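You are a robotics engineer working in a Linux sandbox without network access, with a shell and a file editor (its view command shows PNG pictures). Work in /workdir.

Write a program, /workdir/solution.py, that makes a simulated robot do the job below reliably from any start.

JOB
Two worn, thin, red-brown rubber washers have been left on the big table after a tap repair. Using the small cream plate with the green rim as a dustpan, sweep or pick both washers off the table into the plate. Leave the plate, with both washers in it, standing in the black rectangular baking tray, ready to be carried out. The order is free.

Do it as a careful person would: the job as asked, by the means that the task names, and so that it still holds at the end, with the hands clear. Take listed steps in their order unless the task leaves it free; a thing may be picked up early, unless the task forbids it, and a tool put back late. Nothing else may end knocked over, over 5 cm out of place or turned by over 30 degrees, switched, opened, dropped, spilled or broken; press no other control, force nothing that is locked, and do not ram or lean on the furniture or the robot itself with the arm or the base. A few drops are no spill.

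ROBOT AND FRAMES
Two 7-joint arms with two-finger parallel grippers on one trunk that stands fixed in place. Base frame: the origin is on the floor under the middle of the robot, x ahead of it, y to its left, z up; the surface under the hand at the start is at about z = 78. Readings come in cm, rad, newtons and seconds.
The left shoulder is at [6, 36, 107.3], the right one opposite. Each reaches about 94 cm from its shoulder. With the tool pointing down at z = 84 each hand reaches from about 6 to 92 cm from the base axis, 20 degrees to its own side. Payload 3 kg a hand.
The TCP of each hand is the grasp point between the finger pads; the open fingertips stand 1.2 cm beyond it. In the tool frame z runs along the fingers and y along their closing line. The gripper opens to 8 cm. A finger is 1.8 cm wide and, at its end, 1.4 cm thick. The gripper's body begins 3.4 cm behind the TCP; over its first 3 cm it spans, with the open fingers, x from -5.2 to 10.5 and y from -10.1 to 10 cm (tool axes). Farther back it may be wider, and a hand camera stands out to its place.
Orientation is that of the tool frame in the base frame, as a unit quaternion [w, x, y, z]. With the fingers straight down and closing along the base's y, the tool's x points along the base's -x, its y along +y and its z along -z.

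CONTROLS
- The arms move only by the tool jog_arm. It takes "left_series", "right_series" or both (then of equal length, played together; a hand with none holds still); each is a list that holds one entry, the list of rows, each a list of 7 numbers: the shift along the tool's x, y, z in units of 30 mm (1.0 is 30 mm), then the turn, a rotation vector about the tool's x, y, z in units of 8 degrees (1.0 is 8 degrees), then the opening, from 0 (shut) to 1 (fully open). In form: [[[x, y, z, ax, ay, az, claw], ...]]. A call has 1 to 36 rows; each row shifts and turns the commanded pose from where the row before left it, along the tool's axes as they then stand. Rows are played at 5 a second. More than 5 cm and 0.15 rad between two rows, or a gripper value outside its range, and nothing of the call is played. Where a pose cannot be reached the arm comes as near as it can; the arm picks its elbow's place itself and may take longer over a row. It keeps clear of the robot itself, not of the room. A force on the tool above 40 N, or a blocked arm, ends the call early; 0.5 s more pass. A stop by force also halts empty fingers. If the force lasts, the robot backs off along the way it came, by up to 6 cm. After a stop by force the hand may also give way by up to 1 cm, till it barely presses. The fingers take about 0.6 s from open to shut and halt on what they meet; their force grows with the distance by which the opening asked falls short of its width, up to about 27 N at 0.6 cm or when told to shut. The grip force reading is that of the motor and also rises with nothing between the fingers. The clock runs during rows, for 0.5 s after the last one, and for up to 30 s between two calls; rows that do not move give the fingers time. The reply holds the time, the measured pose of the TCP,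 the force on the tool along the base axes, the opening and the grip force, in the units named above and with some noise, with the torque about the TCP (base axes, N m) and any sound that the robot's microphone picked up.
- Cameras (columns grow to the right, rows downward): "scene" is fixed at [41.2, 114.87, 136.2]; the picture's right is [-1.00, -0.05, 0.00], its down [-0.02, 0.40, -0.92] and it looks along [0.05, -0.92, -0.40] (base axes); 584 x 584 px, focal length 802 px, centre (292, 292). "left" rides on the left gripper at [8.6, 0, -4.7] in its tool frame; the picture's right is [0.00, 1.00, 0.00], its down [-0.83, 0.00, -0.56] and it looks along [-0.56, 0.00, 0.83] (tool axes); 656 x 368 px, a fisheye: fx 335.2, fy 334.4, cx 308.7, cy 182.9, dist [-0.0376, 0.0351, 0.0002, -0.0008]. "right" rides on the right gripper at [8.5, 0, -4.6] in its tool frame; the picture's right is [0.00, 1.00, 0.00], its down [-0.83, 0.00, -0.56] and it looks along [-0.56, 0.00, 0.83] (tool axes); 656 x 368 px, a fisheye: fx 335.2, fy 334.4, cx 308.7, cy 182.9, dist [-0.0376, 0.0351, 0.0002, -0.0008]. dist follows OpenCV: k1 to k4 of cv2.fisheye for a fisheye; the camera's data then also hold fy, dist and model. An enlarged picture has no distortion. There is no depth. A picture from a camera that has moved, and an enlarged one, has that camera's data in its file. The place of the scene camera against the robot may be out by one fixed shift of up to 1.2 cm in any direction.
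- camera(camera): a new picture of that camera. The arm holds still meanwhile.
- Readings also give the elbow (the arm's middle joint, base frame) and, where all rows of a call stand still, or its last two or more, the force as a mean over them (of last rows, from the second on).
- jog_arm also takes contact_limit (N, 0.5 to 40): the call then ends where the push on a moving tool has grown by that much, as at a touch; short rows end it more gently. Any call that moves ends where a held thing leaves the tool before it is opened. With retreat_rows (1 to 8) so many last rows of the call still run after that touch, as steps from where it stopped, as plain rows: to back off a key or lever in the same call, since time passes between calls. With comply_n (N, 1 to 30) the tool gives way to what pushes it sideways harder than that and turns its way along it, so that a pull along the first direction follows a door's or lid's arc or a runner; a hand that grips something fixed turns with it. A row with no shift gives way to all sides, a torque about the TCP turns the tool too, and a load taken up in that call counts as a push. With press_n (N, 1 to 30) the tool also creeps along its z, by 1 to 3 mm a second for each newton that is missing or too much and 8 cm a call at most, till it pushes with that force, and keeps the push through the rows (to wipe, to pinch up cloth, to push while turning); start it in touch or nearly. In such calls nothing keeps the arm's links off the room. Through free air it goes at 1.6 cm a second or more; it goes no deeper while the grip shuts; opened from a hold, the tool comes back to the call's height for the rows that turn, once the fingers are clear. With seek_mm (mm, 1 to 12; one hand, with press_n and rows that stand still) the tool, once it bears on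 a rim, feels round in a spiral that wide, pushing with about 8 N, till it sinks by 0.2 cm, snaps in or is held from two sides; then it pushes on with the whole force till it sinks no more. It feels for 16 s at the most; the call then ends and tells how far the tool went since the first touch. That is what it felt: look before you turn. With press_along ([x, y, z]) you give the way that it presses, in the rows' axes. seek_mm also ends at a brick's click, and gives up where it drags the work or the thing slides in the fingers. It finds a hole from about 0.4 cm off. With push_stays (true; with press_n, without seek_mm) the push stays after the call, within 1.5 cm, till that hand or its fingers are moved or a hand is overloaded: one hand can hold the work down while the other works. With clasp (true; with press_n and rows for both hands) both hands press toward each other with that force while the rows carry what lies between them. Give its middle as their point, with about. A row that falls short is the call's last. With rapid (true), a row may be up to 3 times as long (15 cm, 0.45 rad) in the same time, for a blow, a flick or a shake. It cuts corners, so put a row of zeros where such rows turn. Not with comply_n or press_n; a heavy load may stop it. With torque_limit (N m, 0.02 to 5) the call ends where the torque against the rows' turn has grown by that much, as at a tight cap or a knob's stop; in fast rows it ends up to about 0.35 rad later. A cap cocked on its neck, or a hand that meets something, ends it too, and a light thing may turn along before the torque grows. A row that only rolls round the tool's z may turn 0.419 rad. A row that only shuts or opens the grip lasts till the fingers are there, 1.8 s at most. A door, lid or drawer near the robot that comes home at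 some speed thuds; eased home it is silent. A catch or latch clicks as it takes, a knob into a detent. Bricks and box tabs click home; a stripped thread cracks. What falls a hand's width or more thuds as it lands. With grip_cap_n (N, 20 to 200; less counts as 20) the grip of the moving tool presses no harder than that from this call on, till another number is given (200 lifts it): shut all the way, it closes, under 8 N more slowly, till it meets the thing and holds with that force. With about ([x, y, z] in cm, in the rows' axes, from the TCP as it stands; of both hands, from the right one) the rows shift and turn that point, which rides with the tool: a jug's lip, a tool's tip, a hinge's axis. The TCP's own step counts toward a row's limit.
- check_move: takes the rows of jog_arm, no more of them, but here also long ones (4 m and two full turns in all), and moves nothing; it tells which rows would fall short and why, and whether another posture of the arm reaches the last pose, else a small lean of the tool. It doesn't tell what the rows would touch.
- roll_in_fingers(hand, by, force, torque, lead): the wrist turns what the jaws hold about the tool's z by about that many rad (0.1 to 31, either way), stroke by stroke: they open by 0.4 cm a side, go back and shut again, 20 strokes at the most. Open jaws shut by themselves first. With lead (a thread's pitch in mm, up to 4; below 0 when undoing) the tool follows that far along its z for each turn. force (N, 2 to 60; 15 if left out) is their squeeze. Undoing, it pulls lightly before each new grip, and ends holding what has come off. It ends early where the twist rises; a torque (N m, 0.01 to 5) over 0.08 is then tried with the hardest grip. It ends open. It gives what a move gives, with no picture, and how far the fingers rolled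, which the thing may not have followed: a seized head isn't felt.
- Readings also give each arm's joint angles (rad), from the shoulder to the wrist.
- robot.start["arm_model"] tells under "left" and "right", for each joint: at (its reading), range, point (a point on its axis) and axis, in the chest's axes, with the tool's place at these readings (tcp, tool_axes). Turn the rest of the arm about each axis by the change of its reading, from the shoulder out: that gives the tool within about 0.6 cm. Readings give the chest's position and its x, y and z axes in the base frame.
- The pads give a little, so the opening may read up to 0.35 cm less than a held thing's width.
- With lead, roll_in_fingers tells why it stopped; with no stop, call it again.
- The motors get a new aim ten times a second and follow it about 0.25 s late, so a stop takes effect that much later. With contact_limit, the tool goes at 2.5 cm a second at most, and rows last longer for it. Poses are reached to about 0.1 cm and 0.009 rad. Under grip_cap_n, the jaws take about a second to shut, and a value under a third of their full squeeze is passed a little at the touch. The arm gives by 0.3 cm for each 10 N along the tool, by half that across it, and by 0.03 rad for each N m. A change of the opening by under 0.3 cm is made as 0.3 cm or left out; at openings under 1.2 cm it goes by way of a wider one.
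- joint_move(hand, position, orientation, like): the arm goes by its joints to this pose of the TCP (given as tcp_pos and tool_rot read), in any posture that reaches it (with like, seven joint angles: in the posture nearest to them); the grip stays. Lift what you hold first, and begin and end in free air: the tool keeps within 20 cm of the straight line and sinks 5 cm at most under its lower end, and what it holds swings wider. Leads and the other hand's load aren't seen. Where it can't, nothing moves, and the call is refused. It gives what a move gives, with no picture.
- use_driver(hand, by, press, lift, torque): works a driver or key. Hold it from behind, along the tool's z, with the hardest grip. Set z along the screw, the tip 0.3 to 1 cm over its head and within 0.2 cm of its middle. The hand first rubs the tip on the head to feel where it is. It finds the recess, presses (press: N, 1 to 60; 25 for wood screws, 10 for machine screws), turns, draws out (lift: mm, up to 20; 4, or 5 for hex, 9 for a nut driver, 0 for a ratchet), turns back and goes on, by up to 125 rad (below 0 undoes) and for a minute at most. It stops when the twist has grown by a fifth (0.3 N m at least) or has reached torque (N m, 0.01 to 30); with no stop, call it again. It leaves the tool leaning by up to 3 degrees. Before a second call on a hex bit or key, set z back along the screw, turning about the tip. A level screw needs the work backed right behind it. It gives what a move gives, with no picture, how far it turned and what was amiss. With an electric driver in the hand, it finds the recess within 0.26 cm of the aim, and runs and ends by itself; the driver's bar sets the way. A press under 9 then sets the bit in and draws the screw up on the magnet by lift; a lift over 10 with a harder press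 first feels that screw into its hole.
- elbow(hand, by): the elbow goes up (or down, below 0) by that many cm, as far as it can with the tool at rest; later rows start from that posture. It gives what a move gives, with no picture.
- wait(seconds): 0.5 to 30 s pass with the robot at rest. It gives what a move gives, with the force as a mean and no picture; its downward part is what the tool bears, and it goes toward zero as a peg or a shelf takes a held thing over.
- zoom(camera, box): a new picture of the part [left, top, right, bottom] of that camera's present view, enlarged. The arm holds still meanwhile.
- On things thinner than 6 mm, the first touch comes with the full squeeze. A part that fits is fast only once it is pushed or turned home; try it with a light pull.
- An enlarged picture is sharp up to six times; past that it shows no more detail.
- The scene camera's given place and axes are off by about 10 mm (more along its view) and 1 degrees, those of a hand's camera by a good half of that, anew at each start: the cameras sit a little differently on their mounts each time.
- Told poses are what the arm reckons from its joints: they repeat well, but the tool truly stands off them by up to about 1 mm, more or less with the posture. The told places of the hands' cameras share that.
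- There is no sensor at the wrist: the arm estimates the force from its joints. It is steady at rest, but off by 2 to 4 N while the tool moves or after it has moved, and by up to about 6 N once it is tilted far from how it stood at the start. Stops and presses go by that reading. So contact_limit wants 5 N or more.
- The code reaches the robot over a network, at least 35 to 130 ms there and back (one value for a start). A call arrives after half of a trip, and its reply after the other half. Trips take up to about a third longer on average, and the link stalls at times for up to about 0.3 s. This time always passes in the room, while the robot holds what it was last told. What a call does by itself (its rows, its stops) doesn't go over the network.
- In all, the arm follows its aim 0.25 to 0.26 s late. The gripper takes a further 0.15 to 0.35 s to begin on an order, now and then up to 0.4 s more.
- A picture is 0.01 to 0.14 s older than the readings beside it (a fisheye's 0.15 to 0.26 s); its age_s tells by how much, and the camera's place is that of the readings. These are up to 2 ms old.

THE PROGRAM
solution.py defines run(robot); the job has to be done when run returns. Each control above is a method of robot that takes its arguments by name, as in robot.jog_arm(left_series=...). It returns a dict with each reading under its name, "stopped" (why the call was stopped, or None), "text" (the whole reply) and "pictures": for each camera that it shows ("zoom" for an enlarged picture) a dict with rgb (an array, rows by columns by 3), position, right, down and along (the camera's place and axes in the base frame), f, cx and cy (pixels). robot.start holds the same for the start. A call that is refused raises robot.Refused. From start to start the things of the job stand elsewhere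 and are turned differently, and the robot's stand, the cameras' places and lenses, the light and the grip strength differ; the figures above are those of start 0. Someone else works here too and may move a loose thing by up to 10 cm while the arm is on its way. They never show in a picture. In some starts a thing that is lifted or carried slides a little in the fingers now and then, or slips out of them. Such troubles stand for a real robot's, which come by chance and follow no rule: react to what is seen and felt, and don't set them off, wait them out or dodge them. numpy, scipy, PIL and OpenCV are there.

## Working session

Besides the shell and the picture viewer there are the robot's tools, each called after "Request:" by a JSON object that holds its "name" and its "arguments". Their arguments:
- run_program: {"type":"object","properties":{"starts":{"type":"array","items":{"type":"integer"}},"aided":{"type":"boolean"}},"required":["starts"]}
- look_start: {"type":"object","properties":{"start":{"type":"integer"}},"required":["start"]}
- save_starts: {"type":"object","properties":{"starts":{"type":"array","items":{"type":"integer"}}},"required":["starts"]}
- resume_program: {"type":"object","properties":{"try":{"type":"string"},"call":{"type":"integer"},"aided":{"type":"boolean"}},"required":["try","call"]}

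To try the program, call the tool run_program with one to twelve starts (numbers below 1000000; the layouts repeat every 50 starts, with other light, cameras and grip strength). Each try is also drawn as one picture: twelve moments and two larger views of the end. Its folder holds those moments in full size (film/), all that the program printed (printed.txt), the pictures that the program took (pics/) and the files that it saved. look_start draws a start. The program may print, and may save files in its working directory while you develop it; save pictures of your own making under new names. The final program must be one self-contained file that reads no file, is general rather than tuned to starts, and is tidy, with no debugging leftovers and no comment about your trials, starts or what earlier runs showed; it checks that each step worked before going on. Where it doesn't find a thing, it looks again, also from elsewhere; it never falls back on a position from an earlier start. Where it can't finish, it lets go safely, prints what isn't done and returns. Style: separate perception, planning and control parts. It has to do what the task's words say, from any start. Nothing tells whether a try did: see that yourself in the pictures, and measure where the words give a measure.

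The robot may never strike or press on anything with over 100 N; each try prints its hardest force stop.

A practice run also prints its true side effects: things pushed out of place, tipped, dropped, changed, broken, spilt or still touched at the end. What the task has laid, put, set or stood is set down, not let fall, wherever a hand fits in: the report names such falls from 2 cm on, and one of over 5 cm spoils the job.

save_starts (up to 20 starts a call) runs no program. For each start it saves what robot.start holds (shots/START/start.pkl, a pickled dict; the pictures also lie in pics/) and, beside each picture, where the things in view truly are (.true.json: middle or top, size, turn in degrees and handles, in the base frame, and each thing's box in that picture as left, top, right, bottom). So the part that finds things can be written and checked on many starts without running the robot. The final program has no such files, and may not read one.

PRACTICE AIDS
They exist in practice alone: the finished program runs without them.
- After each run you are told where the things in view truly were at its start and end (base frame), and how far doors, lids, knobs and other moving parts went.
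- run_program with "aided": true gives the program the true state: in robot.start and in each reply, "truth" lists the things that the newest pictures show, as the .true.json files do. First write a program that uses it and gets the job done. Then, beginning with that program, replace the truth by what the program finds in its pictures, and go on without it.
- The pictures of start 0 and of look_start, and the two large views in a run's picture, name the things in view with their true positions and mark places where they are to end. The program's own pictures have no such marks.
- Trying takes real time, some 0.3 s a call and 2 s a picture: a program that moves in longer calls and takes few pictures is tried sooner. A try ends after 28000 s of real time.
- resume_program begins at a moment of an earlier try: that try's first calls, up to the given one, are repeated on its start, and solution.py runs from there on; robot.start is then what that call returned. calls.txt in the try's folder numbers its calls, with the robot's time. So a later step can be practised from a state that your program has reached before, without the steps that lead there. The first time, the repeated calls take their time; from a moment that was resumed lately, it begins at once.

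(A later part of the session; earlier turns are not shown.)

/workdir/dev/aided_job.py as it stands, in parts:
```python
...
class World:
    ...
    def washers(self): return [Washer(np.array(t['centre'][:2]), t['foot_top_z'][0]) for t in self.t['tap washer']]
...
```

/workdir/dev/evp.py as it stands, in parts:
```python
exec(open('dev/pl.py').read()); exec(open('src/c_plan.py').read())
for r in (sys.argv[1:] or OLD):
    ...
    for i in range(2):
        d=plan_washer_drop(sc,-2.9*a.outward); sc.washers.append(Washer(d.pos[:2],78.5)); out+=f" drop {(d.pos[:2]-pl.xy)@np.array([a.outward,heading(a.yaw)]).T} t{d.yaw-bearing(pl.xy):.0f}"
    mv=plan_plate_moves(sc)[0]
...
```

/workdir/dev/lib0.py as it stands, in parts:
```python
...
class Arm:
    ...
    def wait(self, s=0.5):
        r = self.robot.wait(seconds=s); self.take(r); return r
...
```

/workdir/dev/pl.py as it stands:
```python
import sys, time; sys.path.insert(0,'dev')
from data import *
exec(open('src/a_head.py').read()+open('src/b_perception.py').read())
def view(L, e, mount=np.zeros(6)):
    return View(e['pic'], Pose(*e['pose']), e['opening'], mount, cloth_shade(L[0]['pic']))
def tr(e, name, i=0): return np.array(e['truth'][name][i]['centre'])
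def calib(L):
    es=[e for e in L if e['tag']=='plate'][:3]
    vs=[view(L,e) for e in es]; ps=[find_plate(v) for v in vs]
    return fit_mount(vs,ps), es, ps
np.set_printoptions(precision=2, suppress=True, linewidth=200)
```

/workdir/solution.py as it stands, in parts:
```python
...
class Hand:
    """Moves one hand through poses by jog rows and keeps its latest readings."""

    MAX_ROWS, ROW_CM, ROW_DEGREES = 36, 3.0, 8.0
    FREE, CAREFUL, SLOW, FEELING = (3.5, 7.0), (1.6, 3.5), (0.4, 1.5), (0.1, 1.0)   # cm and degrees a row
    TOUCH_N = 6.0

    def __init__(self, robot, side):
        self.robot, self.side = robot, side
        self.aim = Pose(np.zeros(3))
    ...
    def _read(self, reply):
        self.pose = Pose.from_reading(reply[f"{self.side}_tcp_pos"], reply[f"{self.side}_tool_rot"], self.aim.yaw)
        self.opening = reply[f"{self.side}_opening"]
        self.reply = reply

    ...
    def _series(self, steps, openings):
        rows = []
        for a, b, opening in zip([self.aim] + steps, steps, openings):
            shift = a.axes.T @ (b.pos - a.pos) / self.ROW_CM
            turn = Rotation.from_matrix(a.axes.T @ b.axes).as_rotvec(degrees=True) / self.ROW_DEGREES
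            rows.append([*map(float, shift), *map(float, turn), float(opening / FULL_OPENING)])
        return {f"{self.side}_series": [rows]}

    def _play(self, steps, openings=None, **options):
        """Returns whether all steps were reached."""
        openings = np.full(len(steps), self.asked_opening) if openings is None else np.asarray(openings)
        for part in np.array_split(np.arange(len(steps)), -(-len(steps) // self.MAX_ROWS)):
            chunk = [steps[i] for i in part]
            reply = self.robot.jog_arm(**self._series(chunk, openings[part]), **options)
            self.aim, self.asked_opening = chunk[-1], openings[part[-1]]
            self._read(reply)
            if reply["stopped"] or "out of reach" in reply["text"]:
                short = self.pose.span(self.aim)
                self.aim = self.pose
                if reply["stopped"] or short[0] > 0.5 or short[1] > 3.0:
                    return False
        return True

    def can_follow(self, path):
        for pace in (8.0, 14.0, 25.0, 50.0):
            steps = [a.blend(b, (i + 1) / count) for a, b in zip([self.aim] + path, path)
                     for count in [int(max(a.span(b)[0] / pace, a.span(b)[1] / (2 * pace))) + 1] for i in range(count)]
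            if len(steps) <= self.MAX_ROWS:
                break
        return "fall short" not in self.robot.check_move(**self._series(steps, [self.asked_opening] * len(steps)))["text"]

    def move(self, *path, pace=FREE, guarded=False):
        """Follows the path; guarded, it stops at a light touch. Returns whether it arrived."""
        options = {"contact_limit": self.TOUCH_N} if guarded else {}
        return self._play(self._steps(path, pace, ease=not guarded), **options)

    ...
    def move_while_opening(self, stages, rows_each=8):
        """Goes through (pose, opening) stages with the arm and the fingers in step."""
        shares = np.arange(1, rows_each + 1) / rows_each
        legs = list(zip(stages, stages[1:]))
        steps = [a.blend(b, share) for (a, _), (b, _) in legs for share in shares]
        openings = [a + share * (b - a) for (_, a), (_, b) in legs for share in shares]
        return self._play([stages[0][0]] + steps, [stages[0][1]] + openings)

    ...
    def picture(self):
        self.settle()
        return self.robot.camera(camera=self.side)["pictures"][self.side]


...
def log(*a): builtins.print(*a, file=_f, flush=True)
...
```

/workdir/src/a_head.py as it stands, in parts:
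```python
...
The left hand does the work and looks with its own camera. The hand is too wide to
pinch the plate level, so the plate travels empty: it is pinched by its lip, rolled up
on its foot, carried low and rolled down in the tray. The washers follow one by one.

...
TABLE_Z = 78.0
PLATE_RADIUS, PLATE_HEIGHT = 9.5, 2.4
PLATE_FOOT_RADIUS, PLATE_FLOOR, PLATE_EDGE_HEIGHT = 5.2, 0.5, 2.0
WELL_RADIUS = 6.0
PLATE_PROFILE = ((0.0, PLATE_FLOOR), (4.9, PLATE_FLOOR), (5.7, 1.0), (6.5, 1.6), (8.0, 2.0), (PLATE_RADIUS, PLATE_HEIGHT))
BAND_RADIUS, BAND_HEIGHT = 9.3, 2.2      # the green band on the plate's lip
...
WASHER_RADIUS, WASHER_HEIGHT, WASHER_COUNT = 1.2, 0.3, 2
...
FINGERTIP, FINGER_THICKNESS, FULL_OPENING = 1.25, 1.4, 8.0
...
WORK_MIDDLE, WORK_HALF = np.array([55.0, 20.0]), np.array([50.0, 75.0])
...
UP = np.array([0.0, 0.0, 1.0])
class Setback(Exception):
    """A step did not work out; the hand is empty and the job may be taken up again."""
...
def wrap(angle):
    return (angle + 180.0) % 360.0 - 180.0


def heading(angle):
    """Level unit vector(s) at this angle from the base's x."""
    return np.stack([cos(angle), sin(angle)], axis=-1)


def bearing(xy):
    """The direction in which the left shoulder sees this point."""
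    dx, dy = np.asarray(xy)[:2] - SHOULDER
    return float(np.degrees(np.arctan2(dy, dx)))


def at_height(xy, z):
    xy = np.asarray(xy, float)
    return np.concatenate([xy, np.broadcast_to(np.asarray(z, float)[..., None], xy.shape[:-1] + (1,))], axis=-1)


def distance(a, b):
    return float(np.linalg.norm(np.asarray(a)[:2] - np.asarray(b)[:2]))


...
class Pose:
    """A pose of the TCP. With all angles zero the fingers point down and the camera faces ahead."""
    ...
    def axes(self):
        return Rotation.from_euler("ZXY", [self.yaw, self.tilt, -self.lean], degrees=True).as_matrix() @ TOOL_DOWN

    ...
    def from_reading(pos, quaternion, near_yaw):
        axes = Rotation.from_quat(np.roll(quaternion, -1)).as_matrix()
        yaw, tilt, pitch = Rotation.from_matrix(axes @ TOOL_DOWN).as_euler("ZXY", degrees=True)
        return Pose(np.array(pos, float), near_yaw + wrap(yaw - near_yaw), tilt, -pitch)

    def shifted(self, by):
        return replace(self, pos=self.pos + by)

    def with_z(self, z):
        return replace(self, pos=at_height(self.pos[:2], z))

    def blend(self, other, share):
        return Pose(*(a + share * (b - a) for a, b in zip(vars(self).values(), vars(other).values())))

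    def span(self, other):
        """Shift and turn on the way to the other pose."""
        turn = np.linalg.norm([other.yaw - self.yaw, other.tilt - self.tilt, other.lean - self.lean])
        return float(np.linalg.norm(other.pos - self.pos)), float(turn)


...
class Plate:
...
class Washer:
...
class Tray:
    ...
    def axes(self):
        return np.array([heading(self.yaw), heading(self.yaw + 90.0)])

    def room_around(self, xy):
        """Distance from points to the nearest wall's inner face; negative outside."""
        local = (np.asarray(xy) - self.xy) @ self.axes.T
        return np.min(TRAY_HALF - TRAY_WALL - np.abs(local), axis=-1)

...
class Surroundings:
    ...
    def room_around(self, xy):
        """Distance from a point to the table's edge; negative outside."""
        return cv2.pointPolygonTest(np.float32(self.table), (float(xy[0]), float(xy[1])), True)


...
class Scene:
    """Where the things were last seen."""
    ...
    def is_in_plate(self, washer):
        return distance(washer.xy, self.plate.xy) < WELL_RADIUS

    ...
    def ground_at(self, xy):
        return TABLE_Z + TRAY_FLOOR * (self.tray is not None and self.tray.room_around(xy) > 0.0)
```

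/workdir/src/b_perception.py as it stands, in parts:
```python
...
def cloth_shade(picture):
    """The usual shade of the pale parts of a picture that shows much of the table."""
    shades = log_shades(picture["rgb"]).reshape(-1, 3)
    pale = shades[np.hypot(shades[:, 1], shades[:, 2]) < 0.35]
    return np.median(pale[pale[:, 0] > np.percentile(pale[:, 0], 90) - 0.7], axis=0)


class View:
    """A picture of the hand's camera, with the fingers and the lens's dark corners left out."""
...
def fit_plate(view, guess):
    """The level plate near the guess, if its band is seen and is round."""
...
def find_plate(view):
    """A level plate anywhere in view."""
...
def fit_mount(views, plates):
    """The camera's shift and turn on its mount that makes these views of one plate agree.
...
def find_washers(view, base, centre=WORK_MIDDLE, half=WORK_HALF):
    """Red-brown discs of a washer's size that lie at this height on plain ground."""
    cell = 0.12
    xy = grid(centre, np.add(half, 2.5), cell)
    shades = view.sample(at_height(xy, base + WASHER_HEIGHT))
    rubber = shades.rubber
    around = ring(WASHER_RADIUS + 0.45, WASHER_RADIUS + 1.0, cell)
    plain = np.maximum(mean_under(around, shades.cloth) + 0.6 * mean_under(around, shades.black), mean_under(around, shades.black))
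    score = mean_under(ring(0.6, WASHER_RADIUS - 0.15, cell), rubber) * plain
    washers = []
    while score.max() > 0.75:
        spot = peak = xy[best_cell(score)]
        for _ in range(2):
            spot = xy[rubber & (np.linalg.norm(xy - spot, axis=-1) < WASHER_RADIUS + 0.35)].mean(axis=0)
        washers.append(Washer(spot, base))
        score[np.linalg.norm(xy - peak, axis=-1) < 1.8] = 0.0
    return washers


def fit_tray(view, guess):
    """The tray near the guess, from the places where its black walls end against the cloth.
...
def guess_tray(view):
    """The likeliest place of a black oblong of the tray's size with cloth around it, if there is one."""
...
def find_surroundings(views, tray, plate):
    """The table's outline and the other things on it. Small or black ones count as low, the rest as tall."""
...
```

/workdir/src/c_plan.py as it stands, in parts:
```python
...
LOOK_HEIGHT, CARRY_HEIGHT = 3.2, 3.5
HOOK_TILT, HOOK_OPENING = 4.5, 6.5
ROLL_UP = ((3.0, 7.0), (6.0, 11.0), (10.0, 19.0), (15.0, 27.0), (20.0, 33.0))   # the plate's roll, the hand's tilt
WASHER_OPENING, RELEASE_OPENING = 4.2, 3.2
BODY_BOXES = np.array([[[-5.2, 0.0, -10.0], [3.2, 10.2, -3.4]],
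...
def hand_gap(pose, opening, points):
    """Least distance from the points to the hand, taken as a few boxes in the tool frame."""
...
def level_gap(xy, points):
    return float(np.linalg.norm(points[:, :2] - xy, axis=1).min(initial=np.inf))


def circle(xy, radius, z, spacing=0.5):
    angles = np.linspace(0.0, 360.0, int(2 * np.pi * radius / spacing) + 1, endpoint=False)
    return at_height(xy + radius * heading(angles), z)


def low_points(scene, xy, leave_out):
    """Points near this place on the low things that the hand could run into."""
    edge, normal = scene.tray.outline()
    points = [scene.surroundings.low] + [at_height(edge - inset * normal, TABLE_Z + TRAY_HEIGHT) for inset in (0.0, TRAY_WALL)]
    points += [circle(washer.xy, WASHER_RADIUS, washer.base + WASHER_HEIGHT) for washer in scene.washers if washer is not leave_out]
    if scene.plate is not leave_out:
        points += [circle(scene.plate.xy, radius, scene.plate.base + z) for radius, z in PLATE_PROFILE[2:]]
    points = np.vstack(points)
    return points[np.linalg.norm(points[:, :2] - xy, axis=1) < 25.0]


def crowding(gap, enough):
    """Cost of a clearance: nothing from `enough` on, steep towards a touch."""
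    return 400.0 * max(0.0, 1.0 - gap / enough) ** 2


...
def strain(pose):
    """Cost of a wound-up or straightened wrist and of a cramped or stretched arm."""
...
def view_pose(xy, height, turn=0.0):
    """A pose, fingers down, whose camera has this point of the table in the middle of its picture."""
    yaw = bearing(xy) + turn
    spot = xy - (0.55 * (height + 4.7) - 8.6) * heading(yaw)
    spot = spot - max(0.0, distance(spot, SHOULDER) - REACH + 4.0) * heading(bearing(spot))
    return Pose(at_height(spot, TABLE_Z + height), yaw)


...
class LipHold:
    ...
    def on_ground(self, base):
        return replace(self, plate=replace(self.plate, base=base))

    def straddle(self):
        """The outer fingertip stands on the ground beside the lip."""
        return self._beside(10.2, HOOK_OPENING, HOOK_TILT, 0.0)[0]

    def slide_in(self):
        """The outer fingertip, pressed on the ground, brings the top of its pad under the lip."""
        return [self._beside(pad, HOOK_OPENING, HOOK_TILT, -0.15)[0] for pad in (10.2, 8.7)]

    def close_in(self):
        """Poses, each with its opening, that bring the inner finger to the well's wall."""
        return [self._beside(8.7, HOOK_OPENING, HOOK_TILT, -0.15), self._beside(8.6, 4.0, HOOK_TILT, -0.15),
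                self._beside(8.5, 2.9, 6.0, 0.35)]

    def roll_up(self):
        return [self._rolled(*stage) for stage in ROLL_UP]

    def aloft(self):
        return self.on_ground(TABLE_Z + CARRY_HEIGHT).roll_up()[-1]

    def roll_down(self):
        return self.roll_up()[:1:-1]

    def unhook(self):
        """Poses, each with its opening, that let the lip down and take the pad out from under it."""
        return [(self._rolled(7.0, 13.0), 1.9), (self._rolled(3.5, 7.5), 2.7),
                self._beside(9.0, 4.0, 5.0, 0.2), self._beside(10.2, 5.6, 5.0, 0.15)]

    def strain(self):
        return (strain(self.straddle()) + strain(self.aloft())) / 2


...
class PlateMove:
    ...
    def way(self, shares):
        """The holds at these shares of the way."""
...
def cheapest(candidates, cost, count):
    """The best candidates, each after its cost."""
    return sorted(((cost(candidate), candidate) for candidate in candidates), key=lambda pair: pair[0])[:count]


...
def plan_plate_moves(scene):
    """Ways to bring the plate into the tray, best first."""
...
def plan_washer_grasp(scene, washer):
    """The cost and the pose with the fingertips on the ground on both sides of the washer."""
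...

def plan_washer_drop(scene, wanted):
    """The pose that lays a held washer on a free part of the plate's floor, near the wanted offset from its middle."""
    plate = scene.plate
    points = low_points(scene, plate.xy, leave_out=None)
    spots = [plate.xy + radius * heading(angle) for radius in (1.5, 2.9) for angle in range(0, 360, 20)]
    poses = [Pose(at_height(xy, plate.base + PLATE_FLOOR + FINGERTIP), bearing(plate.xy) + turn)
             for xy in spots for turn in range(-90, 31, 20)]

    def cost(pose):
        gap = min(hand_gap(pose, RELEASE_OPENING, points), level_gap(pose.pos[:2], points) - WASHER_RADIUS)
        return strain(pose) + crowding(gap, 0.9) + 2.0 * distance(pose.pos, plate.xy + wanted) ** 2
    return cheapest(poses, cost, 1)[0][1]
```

```bash
cd /workdir; python - <<'E'
s=open('src/c_plan.py').read()
i=s.index("def plan_washer_drop")
s=s[:i]+'''def plan_washer_drop(scene, hold):
    """The pose that lays a held washer on a free part of the plate's floor, out of the way of this hold's finger."""
    plate = scene.plate
    points = low_points(scene, plate.xy, leave_out=None)
    wanted = plate.xy - 1.5 * hold.outward + np.outer((1.8, -1.8), heading(hold.yaw))
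    spots = [*wanted, *circle(plate.xy, 2.6, 0.0, spacing=1.0)[:, :2]]
    poses = [Pose(at_height(xy, plate.base + PLATE_FLOOR + FINGERTIP), bearing(plate.xy) + turn)
             for xy in spots for turn in range(-90, 31, 10)]

    def cost(pose):
        gap = min(hand_gap(pose, RELEASE_OPENING, points), level_gap(pose.pos[:2], points) - WASHER_RADIUS)
        return strain(pose) + crowding(gap, 0.9) + 2.0 * level_gap(pose.pos[:2], wanted) ** 2
    return cheapest(poses, cost, 1)[0][1]
'''
s=s.replace("PLATE_PROFILE[2:]","PLATE_PROFILE[2:]").replace("WASHER_OPENING, RELEASE_OPENING = 4.2, 3.2","WASHER_OPENING, RELEASE_OPENING = 4.2, 3.0")
open('src/c_plan.py','w').write(s)
h=open('src/a_head.py').read()
h=h.replace("((0.0, PLATE_FLOOR), (4.9, PLATE_FLOOR), (5.7, 1.0), (6.5, 1.6),","((0.0, PLATE_FLOOR), (PLATE_FOOT_RADIUS, PLATE_FLOOR), (6.5, 1.6),")
open('src/a_head.py','w').write(h)
E
sed -i 's/plan_washer_drop(sc,-2.9\*a.outward)/plan_washer_drop(sc,a)/' dev/evp.py; python dev/evp.py | cut -d' ' -f1,20-
cat > src/d_control.py <<'E'


# ---------------------------------------------------------------------------- control

class Hand:
    """Moves one hand through poses by jog rows and keeps its latest readings."""

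    MAX_ROWS, ROW_CM, ROW_DEGREES = 36, 3.0, 8.0
    FREE, CAREFUL, SLOW, FEELING = (3.5, 7.0), (1.6, 3.5), (0.4, 1.5), (0.1, 1.0)   # cm and degrees a row
    TOUCH_N = 6.0

    def __init__(self, robot, side):
        self.robot, self.side = robot, side
        self.aim = Pose(np.zeros(3))
        self._read(robot.start)
        self.aim = self.pose
        self.asked_opening = min(self.opening, FULL_OPENING)
        self.rest_joints = robot.start[f"{side}_joint angles"]

    def _read(self, reply):
        self.pose = Pose.from_reading(reply[f"{self.side}_tcp_pos"], reply[f"{self.side}_tool_rot"], self.aim.yaw)
        self.opening = reply[f"{self.side}_opening"]

    def _steps(self, path, pace, ease):
        """Cuts the path into poses that lie one row apart."""
        poses = [self.aim] + list(path)
        rows = [max(shift / pace[0], turn / pace[1], 1e-6) for shift, turn in map(Pose.span, poses, poses[1:])]
        marks = np.concatenate([[0.0], np.cumsum(rows)])
        share = np.linspace(0.0, 1.0, int(np.ceil(marks[-1] * (1.5 if ease else 1.0))) + 1)[1:]
        if ease:
            share = share * share * (3.0 - 2.0 * share)
        places = np.interp(share * marks[-1], marks, np.arange(len(poses)))
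        legs = np.minimum(places.astype(int), len(rows) - 1)
        return [poses[leg].blend(poses[leg + 1], place - leg) for leg, place in zip(legs, places)]

    def _series(self, steps, openings):
        rows = []
        for a, b, opening in zip([self.aim] + steps, steps, openings):
            shift = a.axes.T @ (b.pos - a.pos) / self.ROW_CM
            turn = Rotation.from_matrix(a.axes.T @ b.axes).as_rotvec(degrees=True) / self.ROW_DEGREES
            rows.append([*map(float, shift), *map(float, turn), float(opening / FULL_OPENING)])
        return {f"{self.side}_series": [rows]}

    def _play(self, steps, openings=None, **options):
        """Returns what kept the hand from reaching the last step, or None."""
        openings = np.full(len(steps), self.asked_opening) if openings is None else np.asarray(openings)
        for part in np.array_split(np.arange(len(steps)), -(-len(steps) // self.MAX_ROWS)):
            chunk = [steps[i] for i in part]
            reply = self.robot.jog_arm(**self._series(chunk, openings[part]), **options)
            self.aim, self.asked_opening = chunk[-1], openings[part[-1]]
            self._read(reply)
            if reply["stopped"] or "out of reach" in reply["text"]:
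                shift, turn = self.pose.span(self.aim)
                self.aim = self.pose
                if reply["stopped"] or shift > 0.5 or turn > 3.0:
                    return reply["stopped"] or "a pose is out of the arm's reach"
        return None

    def _insist(self, steps, openings=None, **options):
        trouble = self._play(steps, openings, **options)
        if trouble:
            raise Setback(trouble)

    @property
    def is_holding(self):
        return self.asked_opening == 0.0 and self.opening > 0.2

    def can_follow(self, path):
        for stride in (8.0, 14.0, 25.0, 50.0):
            steps = [a.blend(b, (i + 1) / count) for a, b in zip([self.aim] + path, path)
                     for count in [int(max(a.span(b)[0] / stride, a.span(b)[1] / (2 * stride))) + 1] for i in range(count)]
            if len(steps) <= self.MAX_ROWS:
                break
        return "fall short" not in self.robot.check_move(**self._series(steps, [self.asked_opening] * len(steps)))["text"]

    def move(self, *path, pace=FREE, limit=None):
        """Follows the path; with a limit, it gives up at a push of that many newtons."""
        options = {"contact_limit": limit} if limit else {}
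        self._insist(self._steps(path, pace, ease=not limit), **options)

    def move_while_opening(self, stages, rows_each=4):
        """Goes through (pose, opening) stages with the arm and the fingers in step."""
        shares = np.arange(1, rows_each + 1) / rows_each
        legs = list(zip([(self.aim, self.opening)] + stages, stages))
        self._insist([a.blend(b, share) for (a, _), (b, _) in legs for share in shares],
                     [a + share * (b - a) for (_, a), (_, b) in legs for share in shares])

    def set_opening(self, opening):
        if opening != self.asked_opening:
            self._insist([self.aim], [opening])
            self.settle()

    def feel_down(self, expected, beyond=0.7):
        """Sinks until it touches; returns by how much that was above the expected pose."""
        self.move(expected.shifted(0.7 * UP), pace=self.SLOW, limit=self.TOUCH_N)
        self.settle()
        if not self._play(self._steps([expected.shifted(-beyond * UP)], self.FEELING, ease=False), contact_limit=self.TOUCH_N):
            raise Setback("there is nothing under the fingers")
        return self.pose.pos[2] - expected.pos[2]

    def settle(self):
        self._read(self.robot.wait(seconds=0.5))

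    def picture(self):
        self.settle()
        return self.robot.camera(camera=self.side)["pictures"][self.side]

    def unwind(self, pose):
        """Goes to the pose by the joints, in the posture that is most like the first one."""
        quaternion = np.roll(Rotation.from_matrix(pose.axes).as_quat(), 1)
        reply = self.robot.joint_move(hand=self.side, position=pose.pos.tolist(), orientation=quaternion.tolist(), like=self.rest_joints)
        self.aim = pose
        self._read(reply)
        self.aim = self.pose

E
cat > src/e_job.py <<'E'

# -------------------------------------------------------------------------------- job

PARKED = Pose(np.array([28.0, -42.0, 116.0]))
LOOKOUTS = [Pose(np.array([50.0, 8.0, 120.0]), lean=-20.0), Pose(np.array([42.0, 40.0, 120.0]), lean=-20.0),
            Pose(np.array([40.0, 0.0, 118.0]), yaw=-45.0, lean=-15.0), Pose(np.array([50.0, 25.0, 122.0])),
            Pose(np.array([36.0, 45.0, 118.0]), yaw=40.0, lean=-15.0)]
TRAVEL_Z = TABLE_Z + 15.0
ROUNDS, LOOKS = 12, 5


class Job:
    def __init__(self, robot):
        self.robot = robot
        self.hand, self.idle_hand = Hand(robot, "left"), Hand(robot, "right")
        self.scene = Scene()
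        self.mount, self.cloth = None, None

    # Looking.

    def look(self):
        picture = self.hand.picture()
        if self.cloth is None:
            self.cloth = cloth_shade(picture)
        return View(picture, self.hand.pose, self.hand.opening, np.zeros(6) if self.mount is None else self.mount, self.cloth)

    def look_from(self, pose):
        self.travel(pose, FULL_OPENING)
        return self.look()

    def search(self, find, what):
        """Goes from lookout to lookout until something is found."""
        for pose in LOOKOUTS:
            found = find(self.look_from(pose))
            if found:
                return found
        raise Setback(f"{what} is not to be seen")

    def calibrate(self):
        """Measures how the camera sits on its mount, from three sides of the plate."""
        plate, views, plates = self.search(find_plate, "the plate"), [], []
        for turn, height in ((40.0, 24.0), (-20.0, 21.0), (-80.0, 20.0)):
            views.append(self.look_from(view_pose(plate.xy, height, turn)))
            plate = find_plate(views[-1])
            if plate is None:
                raise Setback("the plate is not where it was")
            plates.append(plate)
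        mount, plate, misfit = fit_mount(views, plates)
        if misfit > 0.07 or np.linalg.norm(mount[:3]) > 2.5 or np.linalg.norm(mount[3:]) > 3.0:
            raise Setback("the views of the plate do not agree")
        self.mount, self.scene.plate = mount, Plate(plate.xy, TABLE_Z)

    def inspect_tray(self, guess):
        """The tray, seen from above the guess."""
        for turn in (0.0, -40.0, 30.0):
            view = self.look_from(view_pose(guess.xy, 36.0, turn))
            guess = guess_tray(view) or guess
            tray, share = fit_tray(view, guess)
            if share > 0.7:
                return tray
        return None

    def survey(self):
        """Finds the tray, the washers and whatever else stands on the table."""
        scene = self.scene
        scene.tray = self.search(lambda view: (guess := guess_tray(view)) and self.inspect_tray(guess), "the tray")
        views = [self.look_from(pose) for pose in LOOKOUTS[1::-1]]
        scene.surroundings = find_surroundings(views, scene.tray, scene.plate)
        for view in views:
            self.note_washers(view)

    def note_plate(self, view):
        """Updates the plate's place; returns how far that is from the last one, or None if it is not seen."""
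        scene = self.scene
        plate = fit_plate(view, scene.plate) or find_plate(view)
        if plate is None:
            return None
        shift = plate.xy - scene.plate.xy
        scene.washers = [replace(washer, xy=washer.xy + shift) if scene.is_in_plate(washer) else washer for washer in scene.washers]
        scene.plate = Plate(plate.xy, scene.ground_at(plate.xy))
        return float(np.linalg.norm(shift))

    def note_washers(self, view, centre=WORK_MIDDLE, half=WORK_HALF):
        """Adds the washers that lie outside the plate in this view, in place of the known ones near them."""
        scene = self.scene
        found = [Washer(washer.xy, scene.ground_at(washer.xy)) for washer in find_washers(view, TABLE_Z, centre, half)
                 if distance(washer.xy, scene.plate.xy) > PLATE_RADIUS and scene.surroundings.room_around(washer.xy) > -2.0]
        scene.washers = [old for old in scene.washers if all(distance(old.xy, new.xy) > 2.0 for new in found)] + found
        return found

    def inspect_plate(self):
        """Sees where the plate stands and what lies in it."""
        scene = self.scene
        view = self.look_from(view_pose(scene.plate.xy, 24.0))
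        shift = self.note_plate(view)
        if shift is None:
            self.search(lambda other: self.note_plate(other) is not None, "the plate")
        if shift is None or shift > 3.0:
            view = self.look_from(view_pose(scene.plate.xy, 24.0))
            if self.note_plate(view) is None:
                raise Setback("the plate is not to be seen from above")
        inside = find_washers(view, scene.plate.base + PLATE_FLOOR, scene.plate.xy, WELL_RADIUS)
        scene.washers = scene.loose_washers + list(filter(scene.is_in_plate, inside))

    # Moving.

    def travel(self, pose, opening):
        """Takes the empty hand to the pose, over the low things."""
        hand = self.hand
        if hand.aim.pos[2] < TRAVEL_Z and distance(hand.aim.pos, pose.pos) > 2.0:
            hand.move(hand.aim.with_z(TRAVEL_Z), pace=hand.CAREFUL)
        hand.set_opening(opening)
        if pose.pos[2] < TRAVEL_Z and distance(hand.aim.pos, pose.pos) > 2.0:
            hand.move(pose.with_z(TRAVEL_Z))
        hand.move(pose, pace=hand.FREE if pose.pos[2] >= TRAVEL_Z else hand.CAREFUL)

    # The washers.

    def reach_for_washer(self):
        """Brings the open fingers over a washer; returns the grasp."""
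        scene = self.scene
        if not scene.loose_washers:
            self.search(self.note_washers, "a washer")
        washer = min(scene.loose_washers, key=lambda washer: plan_washer_grasp(scene, washer)[0])
        height = 12.0
        for _ in range(LOOKS):
            grasp = plan_washer_grasp(scene, washer)[1]
            self.travel(grasp.shifted(height * UP), WASHER_OPENING)
            scene.washers = [other for other in scene.washers if other is not washer]
            found = self.note_washers(self.look(), washer.xy, 12.0)
            if not found:
                raise Setback("the washer is not where it was")
            expected, washer = washer.xy, min(found, key=lambda other: distance(other.xy, washer.xy))
            if height == LOOK_HEIGHT and distance(washer.xy, expected) < 0.7:
                return washer, grasp.shifted(at_height(washer.xy - expected, 0.0))
            height = LOOK_HEIGHT
        raise Setback("the washer does not stay in one place")

    def fetch_washer(self):
        hand, scene = self.hand, self.scene
        hold = plan_plate_moves(scene)[0].pickup
        washer, grasp = self.reach_for_washer()
        hand.move(grasp.shifted(LOOK_HEIGHT * UP), pace=hand.SLOW)
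        hand.feel_down(grasp)
        hand.set_opening(0.0)
        scene.washers = [other for other in scene.washers if other is not washer]
        if not 1.6 < hand.opening < 2.7:
            raise Setback("the fingers missed the washer")
        carry_z = TABLE_Z + CARRY_HEIGHT + FINGERTIP
        hand.move(hand.aim.with_z(carry_z), pace=hand.CAREFUL)
        for _ in range(LOOKS):
            drop = plan_washer_drop(scene, hold)
            hand.move(drop.with_z(carry_z), pace=hand.CAREFUL)
            shift = self.note_plate(self.look())
            if shift is None:
                raise Setback("the plate is not where it was")
            if shift < 0.5:
                break
        hand.feel_down(drop)
        hand.set_opening(RELEASE_OPENING)

    # The plate.

    def reach_for_plate(self):
        """Brings the open fingers over the plate's lip; returns the whole move."""
        hand, scene = self.hand, self.scene
        for _ in range(LOOKS):
            moves = plan_plate_moves(scene)
            for move in moves[:3] + moves[3::6]:
                pickup, landing = move.pickup, move.landing
                path = [pickup.straddle().with_z(TRAVEL_Z), pickup.straddle(), *(hold.aloft() for hold in move.way(np.linspace(0.0, 1.0, 5))),
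                        *landing.roll_down(), landing.straddle()]
                if hand.can_follow(path):
                    break
            else:
                raise Setback("the arm cannot bring the plate to the tray")
            self.travel(pickup.straddle().shifted(LOOK_HEIGHT * UP), HOOK_OPENING)
            shift = self.note_plate(self.look())
            if shift is None:
                raise Setback("the plate is not where it was")
            if shift < 0.8:
                return replace(move, pickup=replace(pickup, plate=scene.plate))
        raise Setback("the plate does not stay in one place")

    def take_plate(self, hold):
        hand = self.hand
        hand.move(hold.straddle().shifted(LOOK_HEIGHT * UP), pace=hand.SLOW)
        rise = hand.feel_down(hold.straddle())
        if abs(rise) > 0.3:
            raise Setback("the fingers touch something beside the plate")
        hold = hold.on_ground(hold.plate.base + rise)
        hand.move(*hold.slide_in(), pace=hand.SLOW)
        hand.move_while_opening(hold.close_in())
        hand.set_opening(0.0)
        if not 1.8 < hand.opening < 2.9:
            hand.move_while_opening(hold.unhook()[2:])
            raise Setback("the finger did not get under the plate's lip")
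        hand.move(*hold.roll_up(), pace=hand.SLOW)
        if hand.opening > 1.2:
            self.put_plate_down(hold)
            raise Setback("the plate does not sit deep in the fingers")
        hand.move(hold.aloft(), pace=hand.CAREFUL)

    def put_plate_down(self, hold):
        hand = self.hand
        hand.move(*hold.roll_down(), pace=hand.SLOW)
        hand.move_while_opening(hold.unhook())
        hand.settle()
        hand.move(hand.aim.shifted(4.0 * UP), pace=hand.SLOW)

    def move_plate(self):
        hand, scene = self.hand, self.scene
        scene.tray = self.inspect_tray(scene.tray) or scene.tray
        move = self.reach_for_plate()
        self.take_plate(move.pickup)
        self.look()
        legs = int(distance(move.pickup.plate.xy, move.landing.plate.xy) / 8.0) + 1
        for hold in move.way(np.arange(1, legs + 1) / legs):
            scene.plate = hold.plate
            hand.move(hold.aloft(), pace=hand.CAREFUL)
            self.look()
        self.put_plate_down(move.landing)

    # The whole.

    def recover(self):
        """Lets go of what the hand holds and takes it up and clear."""
        hand = self.hand
        if hand.is_holding and hand.opening > 1.6 and abs(hand.pose.tilt) < 3.0:
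            hand.feel_down(hand.aim.with_z(TABLE_Z + FINGERTIP))
            hand.set_opening(RELEASE_OPENING)
        hand.move(hand.aim.with_z(max(hand.aim.pos[2], TRAVEL_Z)), pace=hand.CAREFUL)

    def step(self):
        """Looks at how things stand and does the next part of the job. Returns whether nothing was left to do."""
        scene = self.scene
        if self.mount is None:
            self.calibrate()
        if scene.surroundings is None:
            self.survey()
        self.inspect_plate()
        if scene.washers_missing > 0:
            self.fetch_washer()
        elif not scene.plate_in_tray:
            self.move_plate()
        else:
            scene.tray = self.inspect_tray(scene.tray) or scene.tray
            return scene.plate_in_tray
        return False

    def run(self):
        self.idle_hand.move(self.idle_hand.aim.shifted([-8.0, 0.0, 3.0]), PARKED)
        for _ in range(ROUNDS):
            try:
                if self.step():
                    print("Done: the plate stands in the tray with both washers in it.")
                    return
            except Setback as setback:
                print(f"Setback: {setback}.")
                self.recover()
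        print("Not done.")


def run(robot):
    Job(robot).run()
E
cat > dev/wrap.py <<'E'


# ---- dev wrapper
import pickle, builtins, traceback, time
_f = open('log.txt', 'w')
def _log(*a): builtins.print(*a, file=_f, flush=True)
def print(*a):
    _log('>>', *a); builtins.print(str(a[0])[:70])
class _Spy:
    def __init__(self, robot):
        self._r, self.start, self.Refused = robot, robot.start, robot.Refused
        self.t, self.pics, self.n, self.last, self.said = {}, [], 0, robot.start, {}
        self.take(robot.start)
    def take(self, reply):
        seen = {}
        for t in reply.get('truth', []):
            if 'size' in t: seen.setdefault(t['name'], []).append(t)
        for k, v in seen.items():
            if k == 'tap washer' and len(v) < 2 and k in self.t and len(self.t[k]) == 2:
                old = self.t[k]; i = int(np.argmin([np.linalg.norm(np.subtract(o['centre'], v[0]['centre'])) for o in old])); old[i] = v[0]
            else: self.t[k] = v
    def line(self):
        out = []
        for k in ('small plate', 'baking tray', 'tap washer', 'cork', 'empty carboy'):
            s = ' '.join(f"{k.split()[-1]}({t['centre'][0]},{t['centre'][1]},{t['centre'][2]})/{t['tilt']}" for t in self.t.get(k, []))
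            if s != self.said.get(k): out.append(s); self.said[k] = s
        return ' '.join(out)
    def __getattr__(self, name):
        fn = getattr(self._r, name)
        def call(**k):
            self.n += 1
            r = fn(**k); self.take(r)
            who = [f.name for f in traceback.extract_stack()[:-1] if not f.name.startswith('_') and f.name not in ('run', 'step', 'call', '<module>', 'main', '<lambda>')][-3:]
            if 'left_tcp_pos' in r: self.last = r
            note = (r.get('stopped') or '')[:90] + ''.join(' | ' + l[:110] for l in r['text'].split('\n') if 'reach' in l or 'short' in l or l.startswith('sound') or 'heard' in l)
            ch = self.line()
            if name != 'wait' or ch or note:
                L = self.last
                _log(f"{self.n} {'/'.join(who)} t{L['time']:.0f} p{np.round(L['left_tcp_pos'], 1).tolist()} w{L['left_opening']} F{np.round(L['left_contact_force']).astype(int).tolist()} q{np.round(L['left_joint angles'][3:], 1).tolist()} {ch} {'!! ' + note if note else ''}")
            return r
        return call
def _wrap(spy):
    look = Job.look
    def logged(self):
        view = look(self)
        pic = dict(self._pic); pic['rgb'] = cv2.imencode('.png', pic['rgb'])[1]
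        p = self.hand.pose
        spy.pics.append(dict(tag=[f.name for f in traceback.extract_stack()[:-1] if f.name not in ('look_from', 'search', '<lambda>')][-1], n=spy.n, pic=pic, truth=pickle.loads(pickle.dumps(spy.t)), pose=(p.pos, p.yaw, p.tilt, p.lean), opening=self.hand.opening, mount=self.mount))
        return view
    Job.look = logged
    picture = Hand.picture
    def keep(self):
        Job._pic = picture(self); return Job._pic
    Hand.picture = keep
def run(robot):
    spy = _Spy(robot); _wrap(spy)
    try: Job(spy).run()
    except Exception:
        _log(traceback.format_exc()); builtins.print('CRASH', traceback.format_exc()[-200:])
    finally: pickle.dump(spy.pics, open('log.pkl', 'wb'))
E
cat > build.sh <<'E'
cd /workdir; cat src/a_head.py src/b_perception.py src/c_plan.py src/d_control.py src/e_job.py > solution.py
[ "$1" = dev ] && cat dev/wrap.py >> solution.py
python -c "import solution" 2>&1 | tail -3; rm -f log.txt
E
sh build.sh dev
```

```text
008_start24 drop [-1.5  1.8] t-30 drop [-1.5 -1.8] t-30 then -1 -30 [6.9, 0.4]
008_start5 drop [-1.5  1.8] t-30 drop [-1.5 -1.8] t-30 then 1 -30 [2.0, 0.0]
009_start0 drop [-1.5 -1.8] t-30 drop [-1.5  1.8] t-30 then -1 -10 [0.7, 25.0]
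009_start1 drop [-1.5 -1.8] t-30 drop [-1.5  1.8] t-30 then 1 -30 [4.0, 0.0]
009_start10 drop [ 0.23 -2.59] t-30 drop [2.43 0.93] t-40 then -1 -50 [0.7, 0.0]
009_start2 drop [-1.5 -1.8] t-30 drop [-1.5  1.8] t-30 then 1 -30 [0.0, 0.0]
009_start21 drop [-1.5  1.8] t-30 drop [-1.5 -1.8] t0 then -1 30 [12.3, 12.2]
009_start23 drop [-1.5  1.8] t-30 drop [-1.5 -1.8] t-10 then -1 20 [6.5, 7.2]
009_start3 drop [-1.5  1.8] t-30 drop [-1.5 -1.8] t-30 then 1 -30 [4.0, 0.0]
009_start8 drop [-1.17 -2.32] t-30 drop [ 2.2  -1.38] t-80 then 1 30 [0.0, 0.7]
```

Request:
{"name": "run_program", "arguments": {"starts": [0,5], "aided": true}}

```text
start 0: the program ran to its end; ended at 393 s after 263 calls; force stops 0; side effects: none; picture: runs/014_start0/film.png
truly, at the start (base frame, cm): tap washer middle [57.6, 4.8, 78.1], turned -25.0 degrees; small plate middle [37.0, -21.6, 79.2], turned -133.0 degrees; tap washer middle [63.8, -14.4, 78.1], turned 45.0 degrees; baking tray middle [73.0, 16.0, 79.2], turned -53.0 degrees; empty carboy middle [72.4, -40.0, 103.0], turned 103.0 degrees; cork middle [65.7, -9.1, 79.2], turned 45.0 degrees; carboy cap middle [72.8, -41.7, 127.0], turned 45.0 degrees
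truly, at the end (base frame, cm): tap washer middle [69.2, 11.5, 79.2], turned -28.0 degrees; small plate middle [72.1, 14.1, 79.7], turned -105.0 degrees; tap washer middle [71.1, 10.1, 79.2], turned 74.0 degrees; baking tray middle [74.3, 17.3, 79.2], turned -52.0 degrees; disc player plug middle [85.2, 42.1, 81.2], turned 45.0 degrees; cork middle [65.7, -9.1, 79.2], turned 45.0 degrees; disc player cord middle [94.0, 50.9, 89.5]; wrapped sweet middle [106.3, 1.8, 80.8], turned -147.0 degrees; wrapped sweet middle [103.9, -1.2, 79.2], turned -122.0 degrees; wrapped sweet middle [102.3, -4.7, 80.8], turned -97.0 degrees; wrapped sweet middle [106.4, -3.1, 82.4], turned -143.0 degrees; wrapped sweet middle [107.0, -2.7, 80.8], turned -125.0 degrees; wrapped sweet middle [110.1, 2.7, 79.2], turned -172.0 degrees; wrapped sweet middle [107.4, -2.1, 79.2], turned -134.0 degrees; wrapped sweet middle [103.1, -8.5, 79.2], turned -73.0 degrees
Setback: stopped in row 21 (left hand): the held thing left the tool; 
Setback: the plate is not where it was.
Setback: the plate is not where it was.
Setback: the plate is not where it was.
Setback: the plate is not where it was.
Setback: the plate is not where it was.
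Setback: the plate is not where it was.
Setback: the plate is not where it was.
Setback: the plate is not where it was.
Not done.

start 5: the program ran to its end; ended at 240 s after 143 calls; force stops 1, the hardest at 40 N; side effects: none; picture: runs/014_start5/film.png
truly, at the start (base frame, cm): tap washer middle [60.5, 2.7, 78.1], turned -141.0 degrees; small plate middle [39.9, -14.9, 79.2], turned 172.0 degrees; tap washer middle [45.7, 2.0, 78.1], turned 126.0 degrees; baking tray middle [84.1, 9.2, 79.2], turned -139.0 degrees; empty carboy middle [72.4, -40.0, 103.0], turned 103.0 degrees; cork middle [65.7, -9.1, 79.2], turned 45.0 degrees; glass stopper middle [86.0, -32.5, 84.7], turned 45.0 degrees
truly, at the end (base frame, cm): tap washer middle [85.7, 11.4, 79.0], turned -108.0 degrees; small plate middle [83.9, 9.2, 79.6], turned 178.0 degrees; tap washer middle [85.8, 7.9, 79.0], turned 118.0 degrees; baking tray middle [84.1, 9.2, 79.2], turned -139.0 degrees; cork middle [65.7, -9.1, 79.2], turned 45.0 degrees; disc player plug middle [85.2, 42.1, 81.2], turned 45.0 degrees
Setback: stopped in row 1 (left hand): the force on the tool passed it
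Done: the plate stands in the tray with both washers in it.
```

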